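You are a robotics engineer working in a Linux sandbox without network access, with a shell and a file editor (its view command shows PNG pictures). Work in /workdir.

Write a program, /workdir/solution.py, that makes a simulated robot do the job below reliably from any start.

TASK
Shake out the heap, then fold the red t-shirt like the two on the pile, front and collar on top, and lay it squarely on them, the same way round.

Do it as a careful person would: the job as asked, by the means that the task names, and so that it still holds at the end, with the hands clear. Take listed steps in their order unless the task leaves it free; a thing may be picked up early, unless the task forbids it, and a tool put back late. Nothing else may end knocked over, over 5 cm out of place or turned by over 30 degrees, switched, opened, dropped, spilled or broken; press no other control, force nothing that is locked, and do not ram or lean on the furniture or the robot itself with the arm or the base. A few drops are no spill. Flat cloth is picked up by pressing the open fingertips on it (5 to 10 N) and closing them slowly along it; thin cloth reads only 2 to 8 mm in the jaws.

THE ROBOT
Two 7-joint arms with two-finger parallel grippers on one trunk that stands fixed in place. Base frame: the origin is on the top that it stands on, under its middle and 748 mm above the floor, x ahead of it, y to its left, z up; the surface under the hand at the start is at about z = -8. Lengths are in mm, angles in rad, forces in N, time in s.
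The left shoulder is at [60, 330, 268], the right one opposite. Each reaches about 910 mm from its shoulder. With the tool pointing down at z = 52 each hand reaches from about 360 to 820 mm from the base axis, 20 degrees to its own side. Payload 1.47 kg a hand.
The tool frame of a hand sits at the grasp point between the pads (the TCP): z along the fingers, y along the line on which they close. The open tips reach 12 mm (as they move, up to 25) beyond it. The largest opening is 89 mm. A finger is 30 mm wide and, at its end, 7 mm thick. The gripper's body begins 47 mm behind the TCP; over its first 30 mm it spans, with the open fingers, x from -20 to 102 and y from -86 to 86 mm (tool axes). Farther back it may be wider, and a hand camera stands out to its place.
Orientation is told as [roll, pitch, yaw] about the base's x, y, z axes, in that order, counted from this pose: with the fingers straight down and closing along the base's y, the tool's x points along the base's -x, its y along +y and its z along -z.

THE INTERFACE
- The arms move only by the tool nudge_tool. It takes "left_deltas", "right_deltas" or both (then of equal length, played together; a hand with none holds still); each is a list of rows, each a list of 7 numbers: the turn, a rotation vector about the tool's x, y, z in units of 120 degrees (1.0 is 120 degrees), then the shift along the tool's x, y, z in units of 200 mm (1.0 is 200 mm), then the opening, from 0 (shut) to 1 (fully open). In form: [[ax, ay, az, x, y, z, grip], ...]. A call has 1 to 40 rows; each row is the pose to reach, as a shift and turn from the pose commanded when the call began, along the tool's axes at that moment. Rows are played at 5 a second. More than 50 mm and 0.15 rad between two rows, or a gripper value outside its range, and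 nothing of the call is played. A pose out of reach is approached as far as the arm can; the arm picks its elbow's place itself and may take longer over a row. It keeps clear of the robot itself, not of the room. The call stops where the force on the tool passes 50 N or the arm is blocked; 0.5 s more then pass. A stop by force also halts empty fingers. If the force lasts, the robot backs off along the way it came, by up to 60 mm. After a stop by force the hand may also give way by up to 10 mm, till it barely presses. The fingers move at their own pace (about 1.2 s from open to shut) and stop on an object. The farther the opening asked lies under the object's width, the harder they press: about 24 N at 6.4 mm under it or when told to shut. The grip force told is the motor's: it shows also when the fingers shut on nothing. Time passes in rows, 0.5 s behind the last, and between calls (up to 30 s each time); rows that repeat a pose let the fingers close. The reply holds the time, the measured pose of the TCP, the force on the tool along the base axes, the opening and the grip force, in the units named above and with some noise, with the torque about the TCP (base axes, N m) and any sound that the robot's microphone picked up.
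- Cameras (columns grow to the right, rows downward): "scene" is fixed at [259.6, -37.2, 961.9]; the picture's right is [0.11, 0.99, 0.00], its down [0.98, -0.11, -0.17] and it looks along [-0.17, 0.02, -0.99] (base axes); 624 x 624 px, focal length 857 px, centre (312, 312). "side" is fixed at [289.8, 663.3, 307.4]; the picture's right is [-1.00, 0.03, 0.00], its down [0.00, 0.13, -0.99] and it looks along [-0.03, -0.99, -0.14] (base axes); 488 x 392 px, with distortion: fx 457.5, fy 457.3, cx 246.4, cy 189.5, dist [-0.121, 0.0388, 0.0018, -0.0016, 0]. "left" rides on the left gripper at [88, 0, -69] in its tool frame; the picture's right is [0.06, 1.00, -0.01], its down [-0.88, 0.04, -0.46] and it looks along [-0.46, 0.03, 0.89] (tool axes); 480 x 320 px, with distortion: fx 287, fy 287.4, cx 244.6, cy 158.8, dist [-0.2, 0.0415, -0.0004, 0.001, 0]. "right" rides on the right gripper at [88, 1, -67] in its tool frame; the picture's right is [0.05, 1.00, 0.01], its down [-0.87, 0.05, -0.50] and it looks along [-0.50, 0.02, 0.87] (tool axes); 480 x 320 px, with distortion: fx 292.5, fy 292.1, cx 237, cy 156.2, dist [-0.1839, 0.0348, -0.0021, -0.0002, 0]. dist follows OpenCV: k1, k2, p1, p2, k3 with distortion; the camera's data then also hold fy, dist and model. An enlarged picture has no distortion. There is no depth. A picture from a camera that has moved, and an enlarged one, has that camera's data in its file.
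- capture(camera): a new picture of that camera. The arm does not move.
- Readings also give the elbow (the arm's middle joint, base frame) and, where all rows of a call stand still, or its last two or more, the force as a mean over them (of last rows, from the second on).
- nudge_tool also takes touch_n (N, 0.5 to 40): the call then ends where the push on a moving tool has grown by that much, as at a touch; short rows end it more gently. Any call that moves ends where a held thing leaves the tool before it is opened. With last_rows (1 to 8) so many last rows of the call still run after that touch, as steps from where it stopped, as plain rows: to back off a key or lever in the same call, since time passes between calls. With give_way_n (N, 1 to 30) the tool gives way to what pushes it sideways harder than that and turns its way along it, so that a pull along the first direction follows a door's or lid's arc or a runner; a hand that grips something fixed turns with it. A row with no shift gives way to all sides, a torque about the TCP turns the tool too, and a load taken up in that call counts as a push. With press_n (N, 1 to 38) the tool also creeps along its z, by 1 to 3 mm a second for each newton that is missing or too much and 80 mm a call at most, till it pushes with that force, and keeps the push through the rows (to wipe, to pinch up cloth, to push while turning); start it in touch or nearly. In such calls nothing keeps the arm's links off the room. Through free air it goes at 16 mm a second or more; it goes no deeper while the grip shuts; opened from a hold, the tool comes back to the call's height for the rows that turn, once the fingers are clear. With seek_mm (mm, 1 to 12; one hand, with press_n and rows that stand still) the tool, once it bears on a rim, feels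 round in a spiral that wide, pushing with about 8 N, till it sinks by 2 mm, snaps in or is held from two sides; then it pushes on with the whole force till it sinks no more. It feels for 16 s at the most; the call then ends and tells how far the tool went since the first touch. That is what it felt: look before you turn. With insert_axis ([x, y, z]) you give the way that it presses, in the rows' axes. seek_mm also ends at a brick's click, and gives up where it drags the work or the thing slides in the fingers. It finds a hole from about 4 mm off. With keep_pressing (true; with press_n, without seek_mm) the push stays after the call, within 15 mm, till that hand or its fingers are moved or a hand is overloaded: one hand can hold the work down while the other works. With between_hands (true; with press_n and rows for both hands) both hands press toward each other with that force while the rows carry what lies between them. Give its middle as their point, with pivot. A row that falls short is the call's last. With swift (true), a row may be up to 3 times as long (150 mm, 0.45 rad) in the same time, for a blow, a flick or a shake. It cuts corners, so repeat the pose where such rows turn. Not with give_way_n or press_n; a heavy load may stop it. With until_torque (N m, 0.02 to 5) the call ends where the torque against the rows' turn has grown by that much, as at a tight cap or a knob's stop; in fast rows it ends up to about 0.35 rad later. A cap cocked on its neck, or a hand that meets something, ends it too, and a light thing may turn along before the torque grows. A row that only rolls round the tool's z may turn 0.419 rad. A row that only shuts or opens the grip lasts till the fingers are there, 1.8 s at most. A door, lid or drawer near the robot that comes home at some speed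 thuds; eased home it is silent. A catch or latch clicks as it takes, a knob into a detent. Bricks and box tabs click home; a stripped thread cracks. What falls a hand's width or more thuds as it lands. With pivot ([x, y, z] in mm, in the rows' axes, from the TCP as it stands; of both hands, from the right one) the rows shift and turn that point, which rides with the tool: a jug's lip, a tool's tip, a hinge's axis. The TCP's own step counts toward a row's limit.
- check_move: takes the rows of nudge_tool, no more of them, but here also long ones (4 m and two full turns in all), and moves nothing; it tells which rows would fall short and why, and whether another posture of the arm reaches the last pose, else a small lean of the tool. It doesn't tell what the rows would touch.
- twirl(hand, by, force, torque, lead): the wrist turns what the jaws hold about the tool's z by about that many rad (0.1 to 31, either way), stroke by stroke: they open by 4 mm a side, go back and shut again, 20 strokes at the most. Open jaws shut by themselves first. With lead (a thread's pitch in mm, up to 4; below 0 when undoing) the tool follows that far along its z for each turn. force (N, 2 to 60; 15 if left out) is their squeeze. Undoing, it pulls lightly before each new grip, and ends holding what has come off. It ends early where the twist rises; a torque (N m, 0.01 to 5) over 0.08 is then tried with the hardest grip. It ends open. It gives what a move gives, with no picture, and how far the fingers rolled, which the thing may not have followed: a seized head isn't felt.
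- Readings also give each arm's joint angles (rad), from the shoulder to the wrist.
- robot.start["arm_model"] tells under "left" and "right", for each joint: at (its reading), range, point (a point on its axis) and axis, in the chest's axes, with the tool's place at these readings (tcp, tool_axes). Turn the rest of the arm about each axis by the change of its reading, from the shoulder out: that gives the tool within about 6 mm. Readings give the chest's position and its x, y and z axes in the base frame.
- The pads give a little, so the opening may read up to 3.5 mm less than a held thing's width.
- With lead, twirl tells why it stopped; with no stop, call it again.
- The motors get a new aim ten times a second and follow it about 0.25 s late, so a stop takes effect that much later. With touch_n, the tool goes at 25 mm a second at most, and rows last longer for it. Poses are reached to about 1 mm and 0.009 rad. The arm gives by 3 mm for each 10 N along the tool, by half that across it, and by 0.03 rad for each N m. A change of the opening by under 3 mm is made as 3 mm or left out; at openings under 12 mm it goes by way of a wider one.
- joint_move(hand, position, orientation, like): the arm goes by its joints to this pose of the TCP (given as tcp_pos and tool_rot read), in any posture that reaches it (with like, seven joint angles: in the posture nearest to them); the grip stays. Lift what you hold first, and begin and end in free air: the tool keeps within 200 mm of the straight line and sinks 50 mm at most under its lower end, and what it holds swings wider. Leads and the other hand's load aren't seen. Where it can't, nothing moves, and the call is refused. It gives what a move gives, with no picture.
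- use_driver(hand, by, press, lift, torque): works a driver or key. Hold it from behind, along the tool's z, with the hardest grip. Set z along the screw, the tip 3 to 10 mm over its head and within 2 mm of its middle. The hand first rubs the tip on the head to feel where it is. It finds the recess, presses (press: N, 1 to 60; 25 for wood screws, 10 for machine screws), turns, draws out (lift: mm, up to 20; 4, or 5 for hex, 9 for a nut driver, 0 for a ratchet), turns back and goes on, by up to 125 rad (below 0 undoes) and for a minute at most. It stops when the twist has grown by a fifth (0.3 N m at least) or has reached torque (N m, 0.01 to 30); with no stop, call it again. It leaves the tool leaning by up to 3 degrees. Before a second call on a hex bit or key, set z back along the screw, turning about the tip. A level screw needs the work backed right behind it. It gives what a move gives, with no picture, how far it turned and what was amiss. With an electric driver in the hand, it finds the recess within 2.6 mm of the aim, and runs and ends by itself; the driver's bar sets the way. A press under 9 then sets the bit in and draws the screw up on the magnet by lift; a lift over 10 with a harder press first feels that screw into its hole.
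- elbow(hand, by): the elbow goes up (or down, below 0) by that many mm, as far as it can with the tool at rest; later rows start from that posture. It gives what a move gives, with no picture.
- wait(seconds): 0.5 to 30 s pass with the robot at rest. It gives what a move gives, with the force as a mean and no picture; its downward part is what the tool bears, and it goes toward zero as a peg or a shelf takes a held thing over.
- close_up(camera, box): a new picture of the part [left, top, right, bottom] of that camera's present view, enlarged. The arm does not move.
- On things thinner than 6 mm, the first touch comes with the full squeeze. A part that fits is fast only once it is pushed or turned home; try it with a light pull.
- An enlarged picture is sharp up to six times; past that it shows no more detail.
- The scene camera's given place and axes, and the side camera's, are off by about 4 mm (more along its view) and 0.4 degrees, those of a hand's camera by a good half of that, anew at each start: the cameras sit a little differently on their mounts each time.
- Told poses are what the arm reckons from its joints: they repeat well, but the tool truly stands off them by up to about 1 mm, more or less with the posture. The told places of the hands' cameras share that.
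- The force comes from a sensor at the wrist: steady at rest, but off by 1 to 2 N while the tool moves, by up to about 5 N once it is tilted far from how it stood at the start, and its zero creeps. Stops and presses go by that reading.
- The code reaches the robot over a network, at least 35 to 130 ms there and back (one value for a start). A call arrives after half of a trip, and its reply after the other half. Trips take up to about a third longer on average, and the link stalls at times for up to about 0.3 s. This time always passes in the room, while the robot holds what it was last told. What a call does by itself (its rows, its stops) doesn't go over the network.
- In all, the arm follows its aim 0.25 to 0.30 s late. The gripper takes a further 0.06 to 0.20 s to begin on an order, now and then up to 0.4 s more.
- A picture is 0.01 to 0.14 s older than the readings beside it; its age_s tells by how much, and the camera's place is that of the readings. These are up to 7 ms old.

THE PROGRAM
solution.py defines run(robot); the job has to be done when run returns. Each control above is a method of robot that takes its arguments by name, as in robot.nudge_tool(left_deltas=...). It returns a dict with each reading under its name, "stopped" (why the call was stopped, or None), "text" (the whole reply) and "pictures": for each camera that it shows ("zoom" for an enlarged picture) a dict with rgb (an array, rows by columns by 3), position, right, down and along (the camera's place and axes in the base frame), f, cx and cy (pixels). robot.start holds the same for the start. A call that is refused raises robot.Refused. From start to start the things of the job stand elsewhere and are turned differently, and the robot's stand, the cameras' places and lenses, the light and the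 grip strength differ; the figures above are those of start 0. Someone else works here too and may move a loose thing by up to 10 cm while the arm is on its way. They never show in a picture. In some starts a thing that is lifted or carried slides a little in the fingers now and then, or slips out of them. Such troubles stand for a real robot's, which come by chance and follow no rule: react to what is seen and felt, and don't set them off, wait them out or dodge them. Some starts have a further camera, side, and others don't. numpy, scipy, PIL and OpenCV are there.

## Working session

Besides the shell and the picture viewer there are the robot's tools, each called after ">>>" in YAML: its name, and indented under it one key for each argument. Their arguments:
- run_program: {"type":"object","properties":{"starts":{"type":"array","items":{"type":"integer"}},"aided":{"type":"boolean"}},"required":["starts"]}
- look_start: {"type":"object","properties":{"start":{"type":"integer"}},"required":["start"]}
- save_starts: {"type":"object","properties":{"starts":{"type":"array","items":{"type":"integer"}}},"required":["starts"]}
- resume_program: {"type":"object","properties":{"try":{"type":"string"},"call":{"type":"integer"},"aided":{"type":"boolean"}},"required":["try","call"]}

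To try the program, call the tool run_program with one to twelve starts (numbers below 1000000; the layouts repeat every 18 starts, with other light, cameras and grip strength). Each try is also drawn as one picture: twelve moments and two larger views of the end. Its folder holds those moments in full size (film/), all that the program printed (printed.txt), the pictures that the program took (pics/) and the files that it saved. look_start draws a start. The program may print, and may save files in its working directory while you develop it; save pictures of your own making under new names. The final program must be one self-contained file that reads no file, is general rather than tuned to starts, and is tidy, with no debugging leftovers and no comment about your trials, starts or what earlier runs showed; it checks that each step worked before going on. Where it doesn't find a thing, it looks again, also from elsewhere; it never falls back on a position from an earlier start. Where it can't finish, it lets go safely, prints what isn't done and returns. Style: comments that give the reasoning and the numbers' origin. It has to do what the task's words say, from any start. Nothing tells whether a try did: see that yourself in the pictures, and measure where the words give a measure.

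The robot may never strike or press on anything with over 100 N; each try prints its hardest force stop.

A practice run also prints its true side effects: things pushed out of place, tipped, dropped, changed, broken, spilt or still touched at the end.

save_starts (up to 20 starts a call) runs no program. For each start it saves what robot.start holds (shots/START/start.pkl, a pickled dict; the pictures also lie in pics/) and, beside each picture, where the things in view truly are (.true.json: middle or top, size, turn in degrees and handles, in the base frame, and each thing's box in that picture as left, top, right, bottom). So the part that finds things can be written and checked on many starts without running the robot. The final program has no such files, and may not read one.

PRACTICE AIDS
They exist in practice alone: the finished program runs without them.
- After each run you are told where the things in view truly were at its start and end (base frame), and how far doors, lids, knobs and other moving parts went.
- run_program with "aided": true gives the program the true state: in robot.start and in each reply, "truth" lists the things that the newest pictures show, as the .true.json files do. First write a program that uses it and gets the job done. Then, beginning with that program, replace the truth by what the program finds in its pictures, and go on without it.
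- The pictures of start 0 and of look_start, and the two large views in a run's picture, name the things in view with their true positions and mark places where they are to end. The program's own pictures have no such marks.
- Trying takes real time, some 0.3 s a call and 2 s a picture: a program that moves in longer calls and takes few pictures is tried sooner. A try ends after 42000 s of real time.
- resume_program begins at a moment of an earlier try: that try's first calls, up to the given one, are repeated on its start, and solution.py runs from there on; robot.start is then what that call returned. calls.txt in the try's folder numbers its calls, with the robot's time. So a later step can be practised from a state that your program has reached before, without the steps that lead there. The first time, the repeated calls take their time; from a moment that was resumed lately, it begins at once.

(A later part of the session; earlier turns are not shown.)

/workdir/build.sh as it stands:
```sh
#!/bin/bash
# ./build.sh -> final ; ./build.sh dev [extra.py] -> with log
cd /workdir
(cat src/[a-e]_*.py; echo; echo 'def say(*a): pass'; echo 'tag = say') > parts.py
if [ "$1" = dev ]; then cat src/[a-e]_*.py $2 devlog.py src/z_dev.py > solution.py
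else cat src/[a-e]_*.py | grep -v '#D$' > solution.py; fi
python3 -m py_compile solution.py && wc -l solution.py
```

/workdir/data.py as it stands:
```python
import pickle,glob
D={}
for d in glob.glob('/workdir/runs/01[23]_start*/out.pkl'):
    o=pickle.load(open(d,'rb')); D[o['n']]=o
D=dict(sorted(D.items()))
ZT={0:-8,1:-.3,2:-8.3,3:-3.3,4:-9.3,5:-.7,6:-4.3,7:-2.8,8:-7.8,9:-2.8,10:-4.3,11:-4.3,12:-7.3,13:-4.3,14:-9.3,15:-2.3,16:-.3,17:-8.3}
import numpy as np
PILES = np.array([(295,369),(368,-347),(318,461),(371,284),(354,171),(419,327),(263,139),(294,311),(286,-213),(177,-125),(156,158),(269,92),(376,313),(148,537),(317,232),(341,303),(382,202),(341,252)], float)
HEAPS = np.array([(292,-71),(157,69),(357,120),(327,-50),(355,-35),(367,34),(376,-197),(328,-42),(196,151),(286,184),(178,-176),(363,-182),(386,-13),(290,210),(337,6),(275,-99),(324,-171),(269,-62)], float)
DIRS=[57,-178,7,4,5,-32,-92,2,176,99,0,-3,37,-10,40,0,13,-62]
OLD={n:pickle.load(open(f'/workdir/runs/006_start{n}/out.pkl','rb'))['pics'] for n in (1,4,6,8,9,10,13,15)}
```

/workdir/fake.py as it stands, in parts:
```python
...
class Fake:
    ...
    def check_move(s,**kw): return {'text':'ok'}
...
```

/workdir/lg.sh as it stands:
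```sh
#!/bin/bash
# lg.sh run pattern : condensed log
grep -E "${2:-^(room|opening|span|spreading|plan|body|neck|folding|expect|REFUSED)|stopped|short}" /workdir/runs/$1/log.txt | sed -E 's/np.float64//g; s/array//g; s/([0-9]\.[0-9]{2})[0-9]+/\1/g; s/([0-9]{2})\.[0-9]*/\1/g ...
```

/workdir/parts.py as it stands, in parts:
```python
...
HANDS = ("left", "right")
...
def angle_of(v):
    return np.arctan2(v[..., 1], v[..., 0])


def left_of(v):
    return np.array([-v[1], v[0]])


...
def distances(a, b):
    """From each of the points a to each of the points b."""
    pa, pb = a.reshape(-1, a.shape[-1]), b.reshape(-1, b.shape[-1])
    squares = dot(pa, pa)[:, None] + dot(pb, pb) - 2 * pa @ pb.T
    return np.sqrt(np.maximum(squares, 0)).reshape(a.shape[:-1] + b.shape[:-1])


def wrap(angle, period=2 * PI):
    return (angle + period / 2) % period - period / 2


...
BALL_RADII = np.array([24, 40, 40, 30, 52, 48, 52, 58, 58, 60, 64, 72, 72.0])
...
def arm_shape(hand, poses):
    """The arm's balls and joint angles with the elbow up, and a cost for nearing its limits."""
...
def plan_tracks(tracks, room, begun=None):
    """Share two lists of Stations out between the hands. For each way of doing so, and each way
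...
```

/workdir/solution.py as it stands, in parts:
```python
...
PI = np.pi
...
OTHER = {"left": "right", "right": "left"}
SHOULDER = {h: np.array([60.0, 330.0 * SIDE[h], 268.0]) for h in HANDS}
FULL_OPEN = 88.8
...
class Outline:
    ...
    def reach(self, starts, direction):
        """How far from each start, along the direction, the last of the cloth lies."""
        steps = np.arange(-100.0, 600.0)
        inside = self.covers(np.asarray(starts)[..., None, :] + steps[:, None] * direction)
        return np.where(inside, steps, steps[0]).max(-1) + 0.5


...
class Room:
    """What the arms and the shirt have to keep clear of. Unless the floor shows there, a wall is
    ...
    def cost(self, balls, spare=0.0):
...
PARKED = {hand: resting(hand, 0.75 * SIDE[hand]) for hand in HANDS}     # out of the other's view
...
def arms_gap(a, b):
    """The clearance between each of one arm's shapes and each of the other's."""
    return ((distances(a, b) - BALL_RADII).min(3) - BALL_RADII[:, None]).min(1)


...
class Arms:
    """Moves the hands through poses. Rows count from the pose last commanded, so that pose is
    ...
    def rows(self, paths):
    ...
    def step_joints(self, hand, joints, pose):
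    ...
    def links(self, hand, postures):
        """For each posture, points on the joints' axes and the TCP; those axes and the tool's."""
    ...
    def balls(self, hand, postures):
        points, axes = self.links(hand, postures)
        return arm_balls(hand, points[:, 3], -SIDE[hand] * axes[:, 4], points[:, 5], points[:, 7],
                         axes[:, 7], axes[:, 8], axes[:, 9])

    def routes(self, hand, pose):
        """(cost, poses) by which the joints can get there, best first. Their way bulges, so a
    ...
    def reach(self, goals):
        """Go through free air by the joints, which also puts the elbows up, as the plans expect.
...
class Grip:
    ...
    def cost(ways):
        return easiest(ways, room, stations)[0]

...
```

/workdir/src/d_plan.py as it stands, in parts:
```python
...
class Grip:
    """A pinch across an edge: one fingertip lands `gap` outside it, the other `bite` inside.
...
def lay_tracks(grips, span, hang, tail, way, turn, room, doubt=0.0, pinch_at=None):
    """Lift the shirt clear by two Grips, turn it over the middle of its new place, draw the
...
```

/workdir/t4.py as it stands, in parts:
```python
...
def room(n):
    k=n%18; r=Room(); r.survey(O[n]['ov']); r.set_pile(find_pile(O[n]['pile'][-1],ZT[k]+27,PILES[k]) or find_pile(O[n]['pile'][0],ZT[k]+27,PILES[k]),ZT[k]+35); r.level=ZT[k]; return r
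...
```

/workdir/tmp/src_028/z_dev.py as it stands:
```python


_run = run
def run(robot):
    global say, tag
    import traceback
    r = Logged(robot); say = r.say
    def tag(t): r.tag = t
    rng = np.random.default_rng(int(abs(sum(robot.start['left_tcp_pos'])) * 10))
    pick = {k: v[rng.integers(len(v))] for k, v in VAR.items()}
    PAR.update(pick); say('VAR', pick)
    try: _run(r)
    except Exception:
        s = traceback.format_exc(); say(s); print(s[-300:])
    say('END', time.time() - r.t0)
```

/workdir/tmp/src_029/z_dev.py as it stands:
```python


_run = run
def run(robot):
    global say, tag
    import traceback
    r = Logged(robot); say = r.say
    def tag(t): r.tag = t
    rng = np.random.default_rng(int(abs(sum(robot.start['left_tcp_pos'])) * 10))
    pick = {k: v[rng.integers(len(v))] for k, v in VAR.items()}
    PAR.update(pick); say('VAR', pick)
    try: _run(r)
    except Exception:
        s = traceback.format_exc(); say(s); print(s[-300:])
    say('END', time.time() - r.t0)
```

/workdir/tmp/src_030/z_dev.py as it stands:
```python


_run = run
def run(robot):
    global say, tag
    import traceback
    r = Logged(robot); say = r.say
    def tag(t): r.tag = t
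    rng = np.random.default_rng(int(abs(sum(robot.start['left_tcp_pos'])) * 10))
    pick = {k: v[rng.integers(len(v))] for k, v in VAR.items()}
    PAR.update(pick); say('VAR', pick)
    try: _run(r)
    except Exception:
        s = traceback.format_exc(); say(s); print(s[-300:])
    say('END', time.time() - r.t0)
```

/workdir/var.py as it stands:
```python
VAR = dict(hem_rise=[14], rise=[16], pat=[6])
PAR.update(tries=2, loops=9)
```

```bash
cd /workdir && for r in 031_start550 031_start568 031_start586 031_start604; do echo == $r; ./lg.sh $r '^(room|goal|spreading|folding|expect|carry|packet slide|stacking|fetching)' 170; done; grep -h "would meet" runs/02[6-9]_*/log.txt runs/03*/log.txt | sed -E 's/.*(left|right) hand (would fall short|out of reach)/\1 \2/' | cut -c1-140 | sort | uniq -c | sort -rn | head -40
```

```text
== 031_start550
room -3.72 563 pile [156 160] 2.81 179 219 30
stacking 103 61,-61,0,8,20
fetching 207 [160 0.]
goal 742 [390 ,39],[-0.,-1.],55
folding cost 368 30
expect 323 439 got [396 40] [ 0.01 -1. ] 323 434 2.76 52
expect 249 439 got [402 39] [ 0.02 -1. ] 255 434 3.20 53
expect 175 439 got [331 40] [ 0.11 -0.99] 146 430 11 17
goal 730 [390 ,39],[-0.,-1.],55
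folding cost 389 30
expect 323 439 got [391 43] [ 0.01 -1. ] 313 440 3.36 50
expect 249 439 got [398 42] [-0. -1.] 246 435 3.90 51
expect 175 439 got [359 43] [ 0.04 -1. ] 179 440 11 14
expect 175 439 got [363 42] [ 0.02 -1. ] 177 437 8.39 10
expect 175 439 got [364 42 ] [ 0.03 -1. ] 172 438 7.41 9.34
stacking 107 43,-61,0,8,20
fetching 206 [160 20]
stacking 27 61,-61,0,0,40
expect 175 214 got [ 371 -191] [-0.03 -1. ] 169 228 8.34 6.29
carry 55
== 031_start568
room -3.88 560 pile [151 156] 3.51 178 219 31
stacking 100 61,-61,0,8,20
fetching 205 [160 20]
goal 707 [274,46],[ 0.34,-0.94],55
spreading False 557 [380 ,39],[-0.,-1.]
folding cost 312 30
expect 320 439 got [380 34 ] [-0.01 -1. ] 319 430 3.08 38
expect 247 439 got [388 34] [ 0.03 -1. ] 248 432 4.14 49
expect 174 439 got [351 28] [ 0.08 -1. ] 171 430 9.76 8.69
stacking 108 43,-61,0,8,20
fetching 211 [160 20]
stacking 26 61,-61,0,0,40
expect 174 214 got [ 373 -191] [-0.01 -1. ] 170 222 7.51 11
carry 52
== 031_start586
room -3.80 563 pile [152 158] 3.75 178 217 30
stacking 107 43,-61,0,8,20
fetching 205 [160 20]
goal 691 [390 ,37],[-0.,-1.],55
folding cost 382 30
expect 320 435 got [390 30] [ 0.03 -1. ] 323 431 3.72 49
expect 247 435 got [398 34] [ 0.03 -1. ] 253 430 5.27 45
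expect 174 435 got [352 37] [ 0.05 -1. ] 166 435 6.03 7.0
stacking 108 43,-61,0,8,20
fetching 206 [160 20]
stacking 26 61,-61,0,0,40
expect 175 213 got [ 362 -198] [ 0.07 -1. ] 166 217 5.01 2.20
carry 53
== 031_start604
room -4.27 563 pile [150 162 ] 3.32 177 217 27
stacking 112 42,-60,0,8,20
fetching 213 [160 20]
goal 615 [295,64],[ 0.34,-0.94],80
spreading False 465 [380 ,37],[-0.,-1.]
      2 right would fall short: row 14 (row 14: the arm would meet the robot's body; short by 34.0 mm and 0.0 rad; another posture of the arm reache
      2 right out of reach, approached as far as the arm can: row 1 (row 1: the arm would meet the other arm; short by 53.0 mm and 0.0 rad)
      1 right would fall short: row 14 (row 14: the arm would meet the robot's body; short by 47.0 mm and 0.0 rad; another posture of the arm reache
      1 right would fall short: row 14 (row 14: the arm would meet the robot's body; short by 46.0 mm and 0.0 rad; another posture of the arm reache
      1 right would fall short: row 14 (row 14: the arm would meet the robot's body; short by 39.0 mm and 0.0 rad; another posture of the arm reache
      1 right out of reach, approached as far as the arm can: row 7 (row 7: the arm would meet the other arm; short by 9.0 mm and 0.0 rad)
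      1 right out of reach, approached as far as the arm can: row 6 (row 6: the arm would meet the other arm; short by 12.0 mm and 0.0 rad)
      1 right out of reach, approached as far as the arm can: row 4 (row 4: the arm would meet the other arm; short by 4.0 mm and 0.0 rad)
      1 right out of reach, approached as far as the arm can: row 4 (row 4: the arm would meet the other arm; short by 24.0 mm and 0.0 rad)
      1 right out of reach, approached as far as the arm can: row 3 (row 3: the arm would meet the other arm; short by 29.0 mm and 0.0 rad)
      1 right out of reach, approached as far as the arm can: row 3 (row 3: the arm would meet the other arm; short by 25.0 mm and 0.0 rad)
      1 right out of reach, approached as far as the arm can: row 26 (row 26: the arm would meet the other arm; short by 14.0 mm and 0.0 rad)
      1 right out of reach, approached as far as the arm can: row 1 (row 1: the arm would meet the other arm; short by 62.0 mm and 0.0 rad)
      1 right out of reach, approached as far as the arm can: row 1 (row 1: the arm would meet the other arm; short by 55.0 mm and 0.0 rad)
      1 right out of reach, approached as far as the arm can: row 1 (row 1: the arm would meet the other arm; short by 49.0 mm and 0.0 rad)
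      1 right out of reach, approached as far as the arm can: row 1 (row 1: the arm would meet the other arm; short by 30.0 mm and 0.0 rad)
      1 right out of reach, approached as far as the arm can: row 1 (row 1: the arm would meet the other arm; short by 29.0 mm and 0.0 rad)
      1 right out of reach, approached as far as the arm can: row 1 (row 1: the arm would meet the other arm; short by 26.0 mm and 0.0 rad)
      1 right out of reach, approached as far as the arm can: row 1 (row 1: the arm would meet the other arm; short by 25.0 mm and 0.0 rad)
      1 right out of reach, approached as far as the arm can: row 1 (row 1: the arm would meet the other arm; short by 13.0 mm and 0.0 rad)
      1 right out of reach, approached as far as the arm can: row 1 (row 1: the arm would meet the other arm; short by 10.0 mm and 0.0 rad)
      1 left would fall short: row 9 (row 9: the arm would meet the other arm; short by 75.0 mm and 0.14 rad; another posture of the arm reaches the
      1 left would fall short: row 9 (row 9: the arm would meet the other arm; short by 66.0 mm and 0.122 rad; another posture of the arm reaches th
      1 left would fall short: row 8 (row 8: the arm would meet the other arm; short by 62.0 mm and 0.14 rad; another posture of the arm reaches the
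      1 left would fall short: row 8 (row 8: the arm would meet the other arm; short by 62.0 mm and 0.087 rad; another posture of the arm reaches th
      1 left would fall short: row 4 (row 4: the arm would meet the other arm; short by 250.0 mm and 0.209 rad; another posture of the arm reaches t
      1 left would fall short: row 4 (row 4: the arm would meet the other arm; short by 244.0 mm and 0.192 rad; another posture of the arm reaches t
      1 left would fall short: row 13 (row 13: the arm would meet the other arm; short by 189.0 mm and 0.419 rad; another posture of the arm reaches
      1 left would fall short: row 12 (row 12: the arm would meet the other arm; short by 178.0 mm and 0.384 rad; another posture of the arm reaches
      1 left would fall short: row 12 (row 12: the arm would meet the other arm; short by 176.0 mm and 0.384 rad; another posture of the arm reaches
      1 left out of reach, approached as far as the arm can: row 9 (row 9: the arm would meet the other arm; short by 12.0 mm and 0.017 rad)
      1 left out of reach, approached as far as the arm can: row 3 (row 3: the arm would meet the other arm; short by 7.0 mm and 0.0 rad)
      1 left out of reach, approached as far as the arm can: row 2 (row 2: the arm would meet the other arm; short by 13.0 mm and 0.035 rad)
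      1 left out of reach, approached as far as the arm can: row 14 (row 14: the arm would meet the other arm; short by 13.0 mm and 0.035 rad)
      1 left out of reach, approached as far as the arm can: row 1 (row 1: the arm would meet the other arm; short by 46.0 mm and 0.105 rad)
      1 left out of reach, approached as far as the arm can: row 1 (row 1: the arm would meet the other arm; short by 30.0 mm and 0.0 rad)
      1 left out of reach, approached as far as the arm can: row 1 (row 1: the arm would meet the other arm; short by 28.0 mm and 0.07 rad)
      1 left out of reach, approached as far as the arm can: row 1 (row 1: the arm would meet the other arm; short by 19.0 mm and 0.0 rad)
      1 left out of reach, approached as far as the arm can: row 1 (row 1: the arm would meet the other arm; short by 18.0 mm and 0.0 rad)
      1 left out of reach, approached as far as the arm can: row 1 (row 1: the arm would meet the other arm; short by 14.0 mm and 0.035 rad)
```

```bash
cd /workdir && grep -c "^plan None" runs/02[3-9]_*/log.txt runs/03*/log.txt | grep -v ':0'; cat t4.py; cat collect.py; cat t36.py
```

```text
runs/023_start371/log.txt:1
runs/031_start550/log.txt:3
runs/031_start568/log.txt:1
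runs/031_start604/log.txt:1
from data import D,ZT,PILES,HEAPS; from rooms import *; import time,sys; from mont import mont
from multiprocessing import Pool
np.set_printoptions(precision=0,suppress=True,linewidth=200)
O=pickle.load(open('tmp/ov.pkl','rb'))
def room(n):
    k=n%18; r=Room(); r.survey(O[n]['ov']); r.set_pile(find_pile(O[n]['pile'][-1],ZT[k]+27,PILES[k]) or find_pile(O[n]['pile'][0],ZT[k]+27,PILES[k]),ZT[k]+35); r.level=ZT[k]; return r
def heap(n):
    k=n%18
    if k in D: g=Grid(HEAPS[k],330); return Outline(g,red_cloth(*g.view(D[k]['heapZ'],ZT[k]+4),1.))
    return outline_of(room_of('runs/021_start351')[1][0],ZT[k]+4)
def f(n):
    t=time.time(); r=room(n); by,st=plan_fetching(r); c=stacking_cost(st)
    s=f'{n}/{n%18} by {by} stack {c:.0f} {st[2:]} {time.time()-t:.0f}s'
    G=tip_grips(tip_pairs(find_tips(heap(n),r),None,None,320,None)[0],42)[0][1]
    c,tr=plan_opening([g.held for g in G],G[0].out+G[1].out,416,320,436,r,functools.partial(lay_tracks,G))
    e=np.array([t_[-3].pose[:2] for t_ in tr]); up=unit(tr[0][-1].pose[:2]-e[0]); a=e.mean(0)-250*up
    s+=f' | open {c:.0f} {a} {np.degrees(angle_of(up)):.0f} {time.time()-t:.0f}s'
    G=[Grip(a+k*143*left_of(up),-up,24,8) for k in (1,-1)]
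    import parts; S={}; parts.say=lambda *a: S.update({a[0]:a}); c,tr=plan_spreading(G,False,320,436,st,r); pl=S['goal'][2]; s+=' TWO'*('spreading' in S)
    s+=f' | spread {c:.0f} (lay {best_cost(tr,r):.0f} fold {np.array([f(pl) for f in folding_costs(320,436,st,r)])} crowd {crowding(SHIRT_SHAPE,*pl[:2],320,436,r):.0f}) {pl[0]} {np.degrees(angle_of(pl[1])):.0f} pull {pl[2]} {time.time()-t:.0f}s'
    print(s,flush=True)
    g=Grid((380,0),(420,660),3.2); X=g.places(); A,B=(g.view(p,0)[0] for p in O[n]['ov'])
    im=np.where(X[...,1:]>0,A,B); m=r.margin(X)<0; im[m]=im[m]*.5+[0,30,110]; im[r.grid.read(r.standing[0][1],X,99)<1]+=[60,0,0]; im[r.grid.read(r.standing[1][1],X,99)<1]+=[0,60,0]; im=np.clip(im,0,255).astype(np.uint8)
    for P,col in ((st.room.pile.outline.edge,(255,0,255)),(figure(SHIRT_SHAPE,*pl[:2],320,436),(255,255,255)),(cv2.convexHull(np.float32([*e,a+160*left_of(up),a-160*left_of(up)]))[:,0],(0,255,0))): cv2.polylines(im,[((P-g.origin)/g.cell)[:,::-1].astype(np.int32)],True,col)
    im=im[::-1,::-1,::-1].copy(); cv2.putText(im,str(n),(3,14),0,.5,(255,255,255),1); return im
if __name__=='__main__': cv2.imwrite('tmp/a.png',mont(Pool(2).map(f,[int(a) for a in sys.argv[1:]],1),4))
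# gather overview / pile pictures of all logged runs -> tmp/ov.pkl
import pickle,glob,numpy as np
from data import D,ZT,PILES,DIRS
out={}
for d in sorted(glob.glob('runs/01[23]_start*')):
    try: o=pickle.load(open(d+'/out.pkl','rb'))
    except Exception: continue
    n=int(d.split('start')[1]); out[n]=dict(ov=[o['survey_left'],o['survey_right']],pile=[o[k] for k in ('pileZ','pile2Z') if k in o])
for d in sorted(glob.glob('runs/01[4-9]_start*')+glob.glob('runs/0[2-9]?_start*')):
    try: P=pickle.load(open(d+'/pics.pkl','rb')); n=int(d.split('start')[1])
    except Exception: continue
    ov=[p for p in P if 'overviews' in p.get('who','')][:2]
    if len(ov)==2: out[n]=dict(ov=ov,pile=[p for p in P if p['who'].startswith('enlarge<pile<get')])
for v in out.values():
    for p in v['ov']+v['pile']: p.pop('truth',None)
pickle.dump(out,open('tmp/ov.pkl','wb')); print(len(out))
from t4 import *
import parts
def g(n):
    r=room(n); st=plan_fetching(r)[1]; orig=parts.cheapest; out=[]
    def spy(options,*costs,**kw):
        if len(costs)<8: return orig(options,*costs,**kw)
        T=np.zeros((len(costs),2)); log={}
        def w(i,c):
            def f(o):
                t=time.time(); v=c(o); T[i]+=(1,time.time()-t); log.setdefault(id(o),[o]).append(v); return v
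            return f
        kw['seconds']=float(sys.argv[1]); res=orig(options,*[w(i,c) for i,c in enumerate(costs)],**kw)
        H={id(o):h for h,o in options}
        out.append(f'{n} n {T[:,0]} t {T[:,1]}')
        for k,v in sorted(log.items(),key=lambda kv:H[kv[0]]+sum(kv[1][1:])+25*(12-len(kv[1])))[:7]: out.append(f'  {H[k]+sum(v[1:]):.0f} h{H[k]:.0f} {v[0][0]} {np.degrees(angle_of(v[0][1])):.0f} p{v[0][2]} {np.array(v[1:])}')
        return res
    parts.cheapest=spy
    a,up={11:((519,-148),-150),6:((496,-249),130),13:((493,160),180),10:((453,-180),180),9:((261,212),-30)}[n%18]; up=heading(np.radians(up))
    plan_spreading([Grip(a+k*143*left_of(up),-up,24,8) for k in (1,-1)],False,320,436,st,r); return '\n'.join(out)
if __name__=='__main__': print('\n'.join(Pool(2).map(g,map(int,sys.argv[2:]),1)))
```

```bash
cd /workdir; ls runs/031_start604 | head; head -c 1200 runs/031_start604/calls.txt; echo; grep -l "would meet the other arm" runs/*/log.txt | tr '\n' ' '; for r in 031_start550 031_start568 031_start586; do echo == $r; ./lg.sh $r '^plan|check.*short|out of reach' 200 | grep -B1 -A1 -E 'short|None' | head -14; done
```

```text
calls.txt
film
film.png
log.txt
pics
pics.pkl
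printed.txt
solution.py
1 0.1 s capture
2 0.1 s capture
3 4.3 s joint_move
4 7.4 s joint_move
5 7.4 s capture
6 7.5 s capture
7 12.7 s joint_move
8 14.4 s joint_move
9 17.1 s joint_move
10 17.1 s capture
11 17.2 s close_up
12 18.9 s nudge_tool
13 19.0 s capture
14 19.0 s close_up
15 21.6 s joint_move
16 25.3 s joint_move
17 27.3 s joint_move
18 28.5 s nudge_tool
19 32.6 s nudge_tool
20 34.0 s nudge_tool
21 65.3 s nudge_tool
22 66.1 s joint_move
23 70.2 s joint_move
24 70.3 s capture
25 70.4 s close_up
26 88.2 s joint_move
27 90.0 s joint_move
28 92.5 s joint_move
29 92.5 s check_move
30 94.1 s nudge_tool
31 94.1 s capture
32 94.2 s capture
33 95.2 s nudge_tool
34 96.3 s nudge_tool
35 98.7 s nudge_tool
36 102.9 s nudge_tool
37 108.8 s nudge_tool
38 109.5 s nudge_tool
39 111.3 s nudge_tool
40 118.2 s nudge_tool
41 122.5 s nudge_tool
42 124.6 s nudge_tool
43 126.2 s nudge_tool
44 127.5 s nudge_tool
45 130.0 s joint_move
46 133.2 s joint_move
47 134.8 s joint_move
48 134.8 s capture
49 139.8 s joint_move
50 140.6 s joint_move
51 140.6 s capture
52 140.7 s close_up
53 173.0 s joint_move
54 175.3 s joint_move
55 177.7 s joint_move
56 177.7 s check_move
57 178.8 s joint_move
58 183.1 s joint_move
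59 183.2 s chec
runs/009_start147/log.txt runs/009_start3/log.txt runs/015_start48/log.txt runs/016_start63/log.txt runs/016_start64/log.txt runs/018_start237/log.txt runs/018_start82/log.txt runs/019_start316/log.txt runs/020_start333/log.txt runs/020_start334/log.txt runs/021_start352/log.txt runs/023_start369/log.txt runs/023_start370/log.txt runs/029_start442/log.txt runs/029_start460/log.txt runs/029_start478/log.txt runs/030_start496/log.txt runs/030_start514/log.txt runs/031_start550/log.txt runs/031_start568/log.txt runs/031_start586/log.txt runs/031_start604/log.txt == 031_start550
plan 49 {'left': [[387,30,-3.73,1.79,-0.03,0.15,32],[242,13,2.27,3.14,-0.3,-0.25,0.0]],'right': [[458,-244,-3.73,1.79,-0.03,0.15,35],[537,21,2.27,3.14,-0.9,0.25,0.0]]}
 check can<approach<pinch<lay_by_hem<spread<wor left hand would fall short: row 12 row 12: the arm would meet the other arm; short by 178 mm and 0.38 rad; another posture of the arm reaches the last p
plan 58 {'left': [[387,30,-3.73,1.79,-0.07,0.29,32],[242,13,2.27,3.14,-0.45,-0.0,0.0]],'right': [[458,-244,-3.73,4.93,-0.03,0.15,35],[537,21,2.27,6.28,-0.45,-0.0,0.0]]}
 check can<approach<pinch<lay_by_hem<spread<wor left hand would fall short: row 8 row 8: the arm would meet the other arm; short by 62 mm and 0.08 rad; another posture of the arm reaches the last pose
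plan None {'left': [[387,30,-3.73,1.79,-0.03,0.15,32],[242,13,2.27,3.14,-0.3,-0.25,0.0]],'right': [[458,-244,-3.73,1.79,-0.03,0.15,35],[537,21,2.27,3.14,-0.9,0.25,0.0]]}
[1721s t=215] follow<lay<lay_by_hem<spread<work | l [ 234 -139 190] F[0.2,0.6,0.0] w3.5 el[ 77 276 560] j7 1.6 | r [ 520 -123 179] F[-0.5,0.3,0.2] w2.9 el[ 83 -294 563] j7 1.8 left hand out of reach,a
--
plan 28 {'left': [[242,-65,-3.73,2.74,-0.0,0.0,32],[202,30,2.27,2.19,0.0,0.0,0.0]],'right': [[412,-346,-3.73,1.46,0.02,0.15,32],[202,-390,2.27,0.91,0.46,0.59,0.0]]}
 check can<approach<pinch<shake_out<spread<work right hand would fall short: row 14 row 14: the arm would meet the robot's body; short by 34 mm and 0.0 rad; another posture of the arm reaches the last
plan 29 {'left': [[242,-65,-3.73,2.74,-0.0,0.0,32],[202,30,2.27,2.19,0.0,0.0,0.0]],'right': [[412,-346,-3.73,4.6,0.0,0.0,32],[202,-390,2.27,4.05,0.37,0.47,0.0]]}
 check can<approach<pinch<shake_out<spread<work right hand would fall short: row 14 row 14: the arm would meet the robot's body; short by 46 mm and 0.0 rad; another posture of the arm reaches the last
plan 42 {'left': [[242,-65,-3.73,-0.4,-0.14,0.06,32],[202,30,2.27,-0.95,-0.2,-0.15,0.0]],'right': [[412,-346,-3.73,1.46,0.02,0.15,32],[202,-390,2.27,0.91,0.46,0.59,0.0]]}
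 check can<approach<pinch<shake_out<spread<work right hand would fall short: row 14 row 14: the arm would meet the robot's body; short by 39 mm and 0.0 rad; another posture of the arm reaches the last
plan 44 {'left': [[242,-65,-3.73,-0.4,-0.14,0.06,32],[202,30,2.27,-0.95,-0.2,-0.15,0.0]],'right': [[412,-346,-3.73,4.6,0.0,0.0,32],[202,-390,2.27,4.05,0.37,0.47,0.0]]}
== 031_start568
plan 42 {'left': [[428,-15,-3.89,1.61,-0.01,0.15,34],[232,15,2.11,3.14,-0.3,-0.25,0.0]],'right': [[444,-300,-3.89,1.61,-0.01,0.15,34],[527,19,2.11,3.14,-0.9,0.25,0.0]]}
 check can<approach<pinch<lay_by_hem<spread<wor left hand would fall short: row 13 row 13: the arm would meet the other arm; short by 189 mm and 0.41 rad; another posture of the arm reaches the last p
plan 46 {'left': [[428,-15,-3.89,1.61,-0.01,0.15,34],[232,15,2.11,3.14,-0.45,0.0,0.0]],'right': [[444,-300,-3.89,4.75,-0.01,0.15,34],[527,19,2.11,6.28,-0.45,0.0,0.0]]}
 check can<approach<pinch<lay_by_hem<spread<wor left hand would fall short: row 9 row 9: the arm would meet the other arm; short by 66 mm and 0.12 rad; another posture of the arm reaches the last pose
plan None {'left': [[428,-15,-3.89,1.61,-0.01,0.15,34],[232,15,2.11,3.14,-0.3,-0.25,0.0]],'right': [[444,-300,-3.89,1.61,-0.01,0.15,34],[527,19,2.11,3.14,-0.9,0.25,0.0]]}
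[1732s t=221] follow<lay<lay_by_hem<spread<work | l [ 226 -209 269] F[0.4,0.2,0.0] w2.0 el[ 77 273 560] j7 1.5 | r [ 512 -206 258] F[-0.4,0.4,-0.4] w2.3 el[ -10 -305 556] j7 0.3 left hand out of reach
== 031_start586
plan 41 {'left': [[416,-17,-3.8,1.6,-0.0,0.15,33],[242,9.81,2.2,3.14,-0.45,0.0,0.0]],'right': [[435,-301,-3.8,4.74,-0.0,0.15,33],[537,21,2.2,6.28,-0.45,0.0,0.0]]}
 check can<approach<pinch<lay_by_hem<spread<wor left hand would fall short: row 9 row 9: the arm would meet the other arm; short by 75 mm and 0.14 rad; another posture of the arm reaches the last pose
plan 49 {'left': [[416,-17,-3.8,1.6,-0.0,0.15,33],[242,9.81,2.2,3.14,-0.3,-0.25,0.0]],'right': [[435,-301,-3.8,1.6,-0.0,0.15,33],[537,21,2.2,3.14,-0.9,0.25,0.0]]}
```

```bash
cd /workdir && export OMP_NUM_THREADS=1 && timeout 500 python3 collect.py && cat > t37.py <<'E'
from t4 import *
np.set_printoptions(precision=2)
r=room(604)
up0=np.array([-0.97,-0.24]); a=np.array([433,-89.])
G=[Grip(a+k*142*left_of(up0),-up0,24,8) for k in (1,-1)]
hem,up=np.array([380,37.]),np.array([0,-1.])
turn=wrap(angle_of(-up)-G[0].jaw)
tr=lay_tracks(G,294,414,hem+439*up,-up,turn,r)
for c,plan in itertools.islice(plan_tracks(tr,r),2):
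    print(c)
    for k in range(len(plan['left'])):
        L,R=(arm_shape(h,plan[h][k])[0] for h in HANDS)
        g=distances(L,R)-BALL_RADII-BALL_RADII[:,None]; i,j=np.unravel_index(g.argmin(),g.shape)
        print(k,plan['left'][k][:6],plan['right'][k][:6],'gap',round(g.min()),i,j,L[i].round(),R[j].round())
E
timeout 300 python3 t37.py
```

```text
175
32.13766060218253
0 [391.16  46.82  -4.3    1.81  -0.07   0.29] [ 459.32 -228.66   -4.3     4.95   -0.04    0.15] gap 72 3 3 [405.  -8. 115.] [ 435. -131.   77.]
1 [328.35  31.28 119.9    1.81  -0.07   0.29] [ 396.51 -244.2   119.9     4.95   -0.04    0.15] gap 72 3 3 [342. -24. 239.] [ 372. -146.  201.]
2 [261.84 -31.62 469.7    1.81  -0.07   0.29] [ 330.   -307.1   469.7     4.95    0.21    0.21] gap 74 3 3 [275. -86. 588.] [ 327. -204.  550.]
3 [226.22 -94.72 469.7    2.48  -0.08   0.38] [ 449.7  -269.64  469.7     5.62   -0.12    0.09] gap 74 3 3 [ 287. -109.  587.] [ 370. -207.  551.]
4 [ 238.11 -195.    469.7     3.14   -0.3     0.5 ] [ 521.89 -195.    469.7     6.28   -0.3     0.25] gap 26 1 9 [ 210. -181.  566.] [ 220. -245.  674.]
5 [ 233.   -195.    469.7     3.14   -0.3     0.5 ] [ 527.   -195.    469.7     6.28   -0.3     0.25] gap 26 1 9 [ 205. -181.  566.] [ 225. -244.  674.]
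6 [ 233.   -427.    444.7     3.14   -0.45    1.  ] [ 527.   -427.    444.7     6.28   -0.3     0.75] gap 2 5 9 [ 157. -257.  550.] [ 205. -302.  638.]
7 [ 233.   -392.    409.7     3.14   -0.45    1.  ] [ 527.   -392.    409.7     6.28   -0.3     0.75] gap 24 4 12 [ 171. -273.  485.] [  54. -332.  417.]
8 [ 233.   -357.    384.7     3.14   -0.45    0.75] [ 527.   -357.    384.7     6.28   -0.3     0.5 ] gap 28 5 9 [ 150. -219.  528.] [ 205. -296.  626.]
9 [ 233.   -180.    202.7     3.14   -0.45    0.25] [ 527.   -180.    202.7     6.28   -0.3     0.25] gap 85 5 12 [ 143. -130.  392.] [  76. -322.  416.]
10 [233.    -3.    19.7    3.14  -0.45  -0.  ] [527.    -3.    19.7    6.28  -0.3   -0.  ] gap 96 3 3 [272.  -3. 147.] [415.  -3.  86.]
11 [233.    15.     1.7    3.14  -0.45  -0.  ] [527.    15.     1.7    6.28  -0.3   -0.  ] gap 96 3 3 [272.  15. 129.] [415.  15.  68.]
12 [233.    51.     3.7    3.14  -0.45  -0.25] [527.    51.     3.7    6.28  -0.3   -0.  ] gap 99 3 3 [272.  24. 134.] [416.  51.  70.]
13 [233.    60.    56.7    3.14  -0.45  -0.25] [527.    60.    56.7    6.28  -0.3   -0.  ] gap 99 3 7 [272.  33. 187.] [410.  -6. 307.]
38.96764838444408
0 [391.16  46.82  -4.3    1.81  -0.04   0.15] [ 459.32 -228.66   -4.3     1.81   -0.04    0.15] gap 103 3 4 [409. -24. 103.] [ 452. -199.  144.]
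1 [328.35  31.28 119.9    1.81  -0.04   0.15] [ 396.51 -244.2   119.9     1.81   -0.04    0.15] gap 103 3 4 [346. -40. 227.] [ 389. -215.  268.]
2 [261.84 -31.62 469.7    1.81  -0.04   0.15] [ 330.   -307.1   469.7     1.81    0.21    0.21] gap 106 3 4 [ 279. -103.  577.] [ 358. -269.  615.]
3 [226.22 -94.72 469.7    2.48   0.04   0.29] [ 449.7  -269.64  469.7     2.48   -0.12    0.09] gap 105 3 4 [ 299. -120.  576.] [ 426. -251.  618.]
4 [ 238.11 -195.    469.7     3.14   -0.15    0.5 ] [ 521.89 -195.    469.7     3.14   -0.6    -0.25] gap 36 1 8 [ 224. -180.  567.] [ 223. -290.  644.]
5 [ 233.   -195.    469.7     3.14   -0.15    0.5 ] [ 527.   -195.    469.7     3.14   -0.6    -0.25] gap 36 1 8 [ 219. -180.  567.] [ 228. -289.  645.]
6 [ 233.   -427.    444.7     3.14   -0.15    1.  ] [ 527.   -427.    444.7     3.14   -0.6    -0.25] gap 24 1 8 [ 220. -369.  526.] [ 237. -411.  640.]
7 [ 233.   -392.    409.7     3.14   -0.15    0.75] [ 527.   -392.    409.7     3.14   -0.6    -0.5 ] gap 28 4 9 [ 205. -291.  523.] [ 164. -383.  620.]
8 [ 233.   -357.    384.7     3.14   -0.15    0.75] [ 527.   -357.    384.7     3.14   -0.6    -0.5 ] gap 41 1 8 [ 219. -320.  477.] [ 240. -399.  590.]
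9 [ 233.   -180.    202.7     3.14   -0.3     0.25] [ 527.   -180.    202.7     3.14   -0.75   -0.  ] gap 25 3 6 [ 290. -154.  320.] [ 342. -180.  409.]
10 [233.    -3.    19.7    3.14  -0.3   -0.25] [527.    -3.    19.7    3.14  -0.9    0.25] gap 22 3 6 [290. -29. 137.] [317.  55. 192.]
11 [233.    15.     1.7    3.14  -0.3   -0.25] [527.    15.     1.7    3.14  -0.9    0.25] gap 22 3 6 [290. -11. 119.] [317.  73. 174.]
12 [233.    51.     3.7    3.14  -0.3   -0.25] [527.    51.     3.7    3.14  -0.9    0.25] gap 22 3 6 [290.  25. 125.] [317. 109. 180.]
13 [233.    60.    56.7    3.14  -0.3   -0.25] [527.    60.    56.7    3.14  -0.9    0.25] gap 17 3 7 [290.  34. 178.] [330.  55. 273.]
```

```bash
cd /workdir && cp -r src tmp/src_031 && cat > cal.py <<'E'


import pickle
def run(robot):
    room=Room(); arms=Arms(robot,room); rng=np.random.default_rng(int(abs(sum(robot.start['left_tcp_pos']))*10)); out=[]
    def rand(hand,near=None):
        while True:
            p=np.array([rng.uniform(200,500),rng.uniform(-430,430),rng.uniform(200,480),0,*rng.uniform(-.8,.8,2),FULL_OPEN])
            p[3]=PI+angle_of(p[:2]-SHOULDER[hand][:2])+rng.uniform(-2.4,2.4)
            if near is not None: p=near+np.r_[rng.normal(0,110,3),rng.normal(0,.3,3),0]
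            b,j,c=arm_shape(hand,p[None])
            if c[0]+(room.cost(b,30)[0] if near is None else 0)<8 and p[2]>150: return p,b
    for n in range(14):
        while True:
            P={h:rand(h) for h in HANDS}
            if 55<arms_gap(P['left'][1],P['right'][1]).min()<130 and P['left'][0][1]>P['right'][0][1]: break
        try:
            arms.reach(PARKED); 
            if any(arms.routes(h,P[h][0])[0][0]>30 for h in HANDS): continue
            arms.reach({'right':P['right'][0]})
            if arms.routes('left',P['left'][0])[0][0]>20: continue
            arms.reach({'left':P['left'][0]})
        except Exception as e: print(e); continue
        J={h:np.array(arms.reading[h+'_joint angles']) for h in HANDS}
        for k in range(16):
            h=HANDS[k%2]; o=OTHER[h]
            for _ in range(300):
                p,b=rand(h,arms.pose[h])
                if arms_gap(b,P[o][1]).min()<-50: break
            path=np.linspace(arms.pose[h],p,41)[1:]
            t=robot.check_move(**arms.rows({h:path}))['text']
            q=J[h]; Q=[]
            for pose in path: q=arms.step_joints(h,q,pose); Q.append(q)
            out.append(dict(h=h,text=t,path=path,pts=arms.links(h,np.array(Q)),opts=arms.links(o,J[o][None]),balls=arms.balls(h,np.array(Q)),oballs=arms.balls(o,J[o][None])))
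    pickle.dump(out,open('out.pkl','wb')); print(len(out))
E
(cat src/[a-c]_*.py | grep -v '#D$'; cat cal.py) > solution.py; python3 -m py_compile solution.py
```

```text
(no output)
```

>>> run_program:
  starts: [0,3,4]

```text
start 0: the program ran to its end; ended at 230 s after 297 calls; force stops 0; side effects: none; picture: runs/032_start0/film.png
truly, at the start (base frame, mm): red t-shirt middle [292.0, -71.0, 24.0], its own corners (two of the hem, then the upper outer ends) [[213.0, -69.0, -6.0], [286.0, -67.0, -6.0], [333.0, -174.0, -7.0], [244.0, 10.0, -7.0]], the middle of its top edge [374.0, -101.0, -3.0], 21% lying open; red banana plug middle [386.0, -384.0, -2.0], turned -71.0 degrees; red banana plug middle [291.0, -321.0, -2.0], turned -57.0 degrees; red patch lead middle [261.0, -406.0, -5.0]; blue banana plug middle [309.0, -474.0, -2.0], turned -50.0 degrees; folded yellow t-shirt middle [295.0, 369.0, 22.0]; folded blue t-shirt middle [293.0, 377.0, 2.0]; blue banana plug middle [390.0, -551.0, -2.0], turned -64.0 degrees
truly, at the end (base frame, mm): red t-shirt middle [292.0, -71.0, 24.0], its own corners (two of the hem, then the upper outer ends) [[213.0, -69.0, -6.0], [286.0, -67.0, -6.0], [333.0, -174.0, -7.0], [244.0, 10.0, -7.0]], the middle of its top edge [374.0, -101.0, -3.0], 21% lying open; red banana plug middle [291.0, -321.0, -2.0], turned -57.0 degrees; red patch lead middle [261.0, -406.0, -5.0]; red banana plug middle [386.0, -384.0, -2.0], turned -71.0 degrees
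224

start 3: the program ran to its end; ended at 226 s after 300 calls; force stops 0; side effects: none; picture: runs/032_start3/film.png
truly, at the start (base frame, mm): red t-shirt middle [327.0, -50.0, 29.0], its own corners (two of the hem, then the upper outer ends) [[251.0, -27.0, -2.0], [321.0, -45.0, -2.0], [339.0, -160.0, -2.0], [301.0, 41.0, -2.0]], the middle of its top edge [398.0, -100.0, 2.0], 20% lying open; red banana plug middle [381.0, -450.0, 3.0], turned -76.0 degrees; red banana plug middle [387.0, -476.0, 3.0], turned -71.0 degrees; red patch lead middle [290.0, -492.0, 0.0]; folded yellow t-shirt middle [371.0, 284.0, 27.0]; blue banana plug middle [388.0, -532.0, 3.0], turned -88.0 degrees; folded blue t-shirt middle [375.0, 291.0, 7.0]
truly, at the end (base frame, mm): red t-shirt middle [327.0, -50.0, 29.0], its own corners (two of the hem, then the upper outer ends) [[251.0, -27.0, -2.0], [321.0, -45.0, -2.0], [339.0, -160.0, -2.0], [301.0, 41.0, -2.0]], the middle of its top edge [398.0, -100.0, 2.0], 20% lying open; folded yellow t-shirt middle [371.0, 284.0, 27.0]; folded blue t-shirt middle [375.0, 291.0, 7.0]
224

start 4: the program ran to its end; ended at 224 s after 302 calls; force stops 0; side effects: none; picture: runs/032_start4/film.png
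truly, at the start (base frame, mm): red t-shirt middle [355.0, -35.0, 22.0], its own corners (two of the hem, then the upper outer ends) [[285.0, -72.0, -8.0], [347.0, -35.0, -8.0], [441.0, -104.0, -8.0], [272.0, 12.0, -8.0]], the middle of its top edge [440.0, -20.0, -4.0], 20% lying open; folded yellow t-shirt middle [354.0, 171.0, 20.0]; folded blue t-shirt middle [358.0, 178.0, 0.0]; red banana plug middle [357.0, -442.0, -4.0], turned -24.0 degrees; red banana plug middle [334.0, -396.0, -4.0], turned -42.0 degrees; blue banana plug middle [382.0, -532.0, -4.0], turned -89.0 degrees; red patch lead middle [275.0, -485.0, -7.0]; blue banana plug middle [383.0, -590.0, -4.0], turned -89.0 degrees; blue patch lead middle [284.0, -564.0, -7.0]; wiring chart middle [662.0, -724.0, 123.0], turned -89.0 degrees
truly, at the end (base frame, mm): red t-shirt middle [355.0, -35.0, 22.0], its own corners (two of the hem, then the upper outer ends) [[285.0, -72.0, -8.0], [347.0, -35.0, -8.0], [441.0, -104.0, -8.0], [272.0, 12.0, -8.0]], the middle of its top edge [440.0, -20.0, -4.0], 20% lying open; red banana plug middle [334.0, -396.0, -4.0], turned -42.0 degrees; red banana plug middle [357.0, -442.0, -4.0], turned -24.0 degrees; red patch lead middle [275.0, -485.0, -7.0]; blue banana plug middle [382.0, -532.0, -4.0], turned -89.0 degrees; blue patch lead middle [284.0, -564.0, -7.0]; blue banana plug middle [383.0, -590.0, -4.0], turned -89.0 degrees
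224
```

```bash
cd /workdir; ./build.sh dev var.py; cat > t38.py <<'E'
from parts import *
import pickle,re,glob
np.set_printoptions(precision=0,suppress=True,linewidth=200)
S=[s for f in sorted(glob.glob('runs/032_*/out.pkl')) for s in pickle.load(open(f,'rb'))]
print(collections.Counter(re.sub(r'[0-9.]+','N',s['text'])[:110].split('(')[-1] for s in S))
H=[];OK=np.full((13,13),999.)
for s in S:
    m=re.search(r'\(row (\d+): ([^;]*)',s['text']); k=int(m[1])-1 if m else 40
    G=np.array([distances(b,s['oballs'][0])-BALL_RADII-BALL_RADII[:,None] for b in s['balls']])
    if k>1: OK=np.minimum(OK,G[:k-1].min(0))
    if m and 'other arm' in m[2]:
        g=G[max(k-1,0)]; i,j=np.unravel_index(g.argmin(),g.shape); H.append((i,j,g.min()))
H=np.array(H); print(len(H),np.percentile(H[:,2],[0,5,25,50,75,95,100]))
print('max gap at stop'); print(np.array([[H[(H[:,0]==i)&(H[:,1]==j),2].max(initial=-99) for j in range(13)] for i in range(13)]))
print('min gap passed'); print(OK)
E
OMP_NUM_THREADS=1 timeout 300 python3 t38.py
```

```text
2236 solution.py
Counter({'every row is in reach': 131, 'row N: the arm would meet the other': 22, 'row N: the arm would meet the ot': 21, 'left hand would fall short: row N, N, N, N, N, N, N, N, N, N, N, N, N, N, N, N, N, N, N, N, N, N, N, N, N, N, ': 19, 'row N: the arm would meet ': 19, 'row N: the arm would meet the other ': 17, 'row N: the arm would meet the other arm; shor': 17, 'row N: the arm would meet the other arm; s': 17, 'row N: the arm ': 16, 'row N: the arm would meet the other arm; ': 16, 'row N: the arm would meet the other arm; short ': 14, 'row N: the arm would me': 14, 'row N: the arm would ': 13, 'row N: the arm would meet the other arm; short by ': 13, 'row N: the arm would meet the': 13, 'row N: the arm would meet the oth':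 12, 'row N: the arm would meet the other ar': 12, 'row N: the arm would meet the other arm; short by N': 12, 'row N: the arm would meet the ': 12, 'row N: the arm would meet the other arm; sho': 12, 'row N:': 11, 'row N: the arm would meet the other arm; short by N mm a': 11, 'row N: t': 11, 'right hand would fall short: row N, N, N, N, N, N, N, N, N, N, N, N, N, N, N, N, N, N, N, N, N, N, N, N, N, N,': 11, 'row N: the arm would': 11, 'row N: the arm would mee': 11, 'row N: the arm would meet the other arm': 11, 'row N: the arm would meet t': 10, 'row N: the arm would meet the other arm; short by N m': 10, 'row N: the arm wou': 10, 'row N: the arm would meet the other arm; short by N mm an': 10, 'row N: the arm would meet the other arm; short by N mm': 9, 'row N: the arm would meet the other arm; short by N mm and N r': 9, 'ro': 8, 'row N: the arm': 8, 'row N: the ': 8, 'row N: the arm wo': 7, '': 7, 'row N: th': 7, 'row N: the a': 6, 'row N: the arm would meet the other arm; short by N mm and N rad; ': 6, 'row N: the arm would meet the other arm; short b': 6, 'row N: the arm would meet the other arm; short by N mm and N rad;': 6, 'row N: the arm would meet the other arm; short by N mm and N rad; no ': 5, 'row N: the arm would meet the other arm; short by N mm and N rad; no cle': 5, 'row N: the arm would meet the other arm; short by N mm and N rad; no clear ': 5, 'row': 4, 'right hand would fall short: row N, N, N, N, N, N, N, N, N, N, N, N, N, N, N, N, N, N, N, N, N, N, N, N, N, N ': 4, 'row N: the arm would meet the other arm; short by N mm and N rad; no': 3, 'row N': 3, 'row N: the arm would meet the other arm; short by N mm and N': 3, 'row N: the arm would meet the other arm; short by N mm and ': 3, 'row N: the arm would meet the other arm; short by N mm and N ra':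 3, 'row N: the arm would meet the other arm; short by N mm and N rad; no cl': 2, 'row N: the arm would meet the other arm; short by N mm and N rad; no clear': 1, "row N: the arm would meet the robot's body": 1, "row N: the arm would meet the robot's body; shor": 1, "row N: the arm would meet the robot's b": 1, "row N: the arm would meet the robot's body; short by N mm an": 1, "row N: the arm would meet the robot's body; short by N mm and N rad; no cle": 1})
534 [-94. -58. -30. -19. -10.   9.  74.]
max gap at stop
[[ -9. -99.   9. -14.   3.  10.  19.   6. -99. -99. -99. -99.  63.]
 [ 49. -30. -99. -32.  -0.  20.  19.   9. -30.   9. -99. -99.  33.]
 [-41. -23. -21. -31. -19.  10. -11. -99.   1.   5. -99. -99.  74.]
 [-22. -25. -38. -23. -15.   3.  -9.  -1. -99.  -8.  -6.  46.  -0.]
 [-14. -20. -39. -15. -32. -18.  -4.   1. -14. -99. -11.  -3. -99.]
 [ -4.   4.  -3.  -5.  -6. -16. -12.  -2. -19. -15. -15.   2. -99.]
 [ 13.  15.  -3. -12.  -2.   5.  -6.  -3. -22. -14.  -9.  26.  26.]
 [-30.   8.  -7.  -4. -99. -15.  -5. -99. -69. -99. -99. -99. -99.]
 [-99. -99. -99. -99. -99. -99. -99. -99. -99. -99. -99. -99. -99.]
 [-99. -99. -99. -99. -99. -99. -99. -99. -99. -99. -99. -99. -99.]
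 [-99. -99. -99. -99. -99. -99. -99. -99. -99. -99. -99. -99. -99.]
 [-99. -99. -99. -99. -99. -99. -99. -99. -99. -99. -99. -99. -99.]
 [-99. -99. -99. -99. -99. -99. -99. -99. -99. -99. -99. -99. -99.]]
min gap passed
[[-40. -55. -50. -39. -64. -24. -46.   7.  15.  33.  71.  70.  -6.]
 [-61. -76. -67. -62. -67. -30. -14. -13. -25.   5.   6.  12.   6.]
 [-55. -71. -62. -61. -75. -24.  -7.  -2. -16.   5.   7.   7.  20.]
 [-52. -59. -65. -38. -70. -20. -23. -17. -52. -24.   4.  -7. -45.]
 [-60. -78. -64. -80. -85. -33. -21.  -2. -42.   3.  -2. -10.  32.]
 [-21. -27. -15. -38. -32. -15. -16. -10. -52. -15.  -9.  -9.  28.]
 [ -9. -14. -25. -23. -25. -18. -29. -25. -82. -18. -16. -19. -22.]
 [-25. -29. -61. -67. -41. -50. -47. -40. -61.   9.  21.  12.  32.]
 [ 15.  11. -31. -56. -32. -10. -53.   3.  24.  59.  95.  97. 119.]
 [ 34.  -6.  18. -49.  15. -23. -44.  -2.  73. 118. 151. 147. 194.]
 [ 99.  38.  73.  32.  54.   1. -54.   7.  97. 111. 123. 134. 199.]
 [143.  89.  88. 117.  77.  38.   7.  65. 148. 170. 170. 157. 186.]
 [108.  88. 114.  81.  90. 123. 108. 168. 219. 256. 280. 275. 310.]]
```

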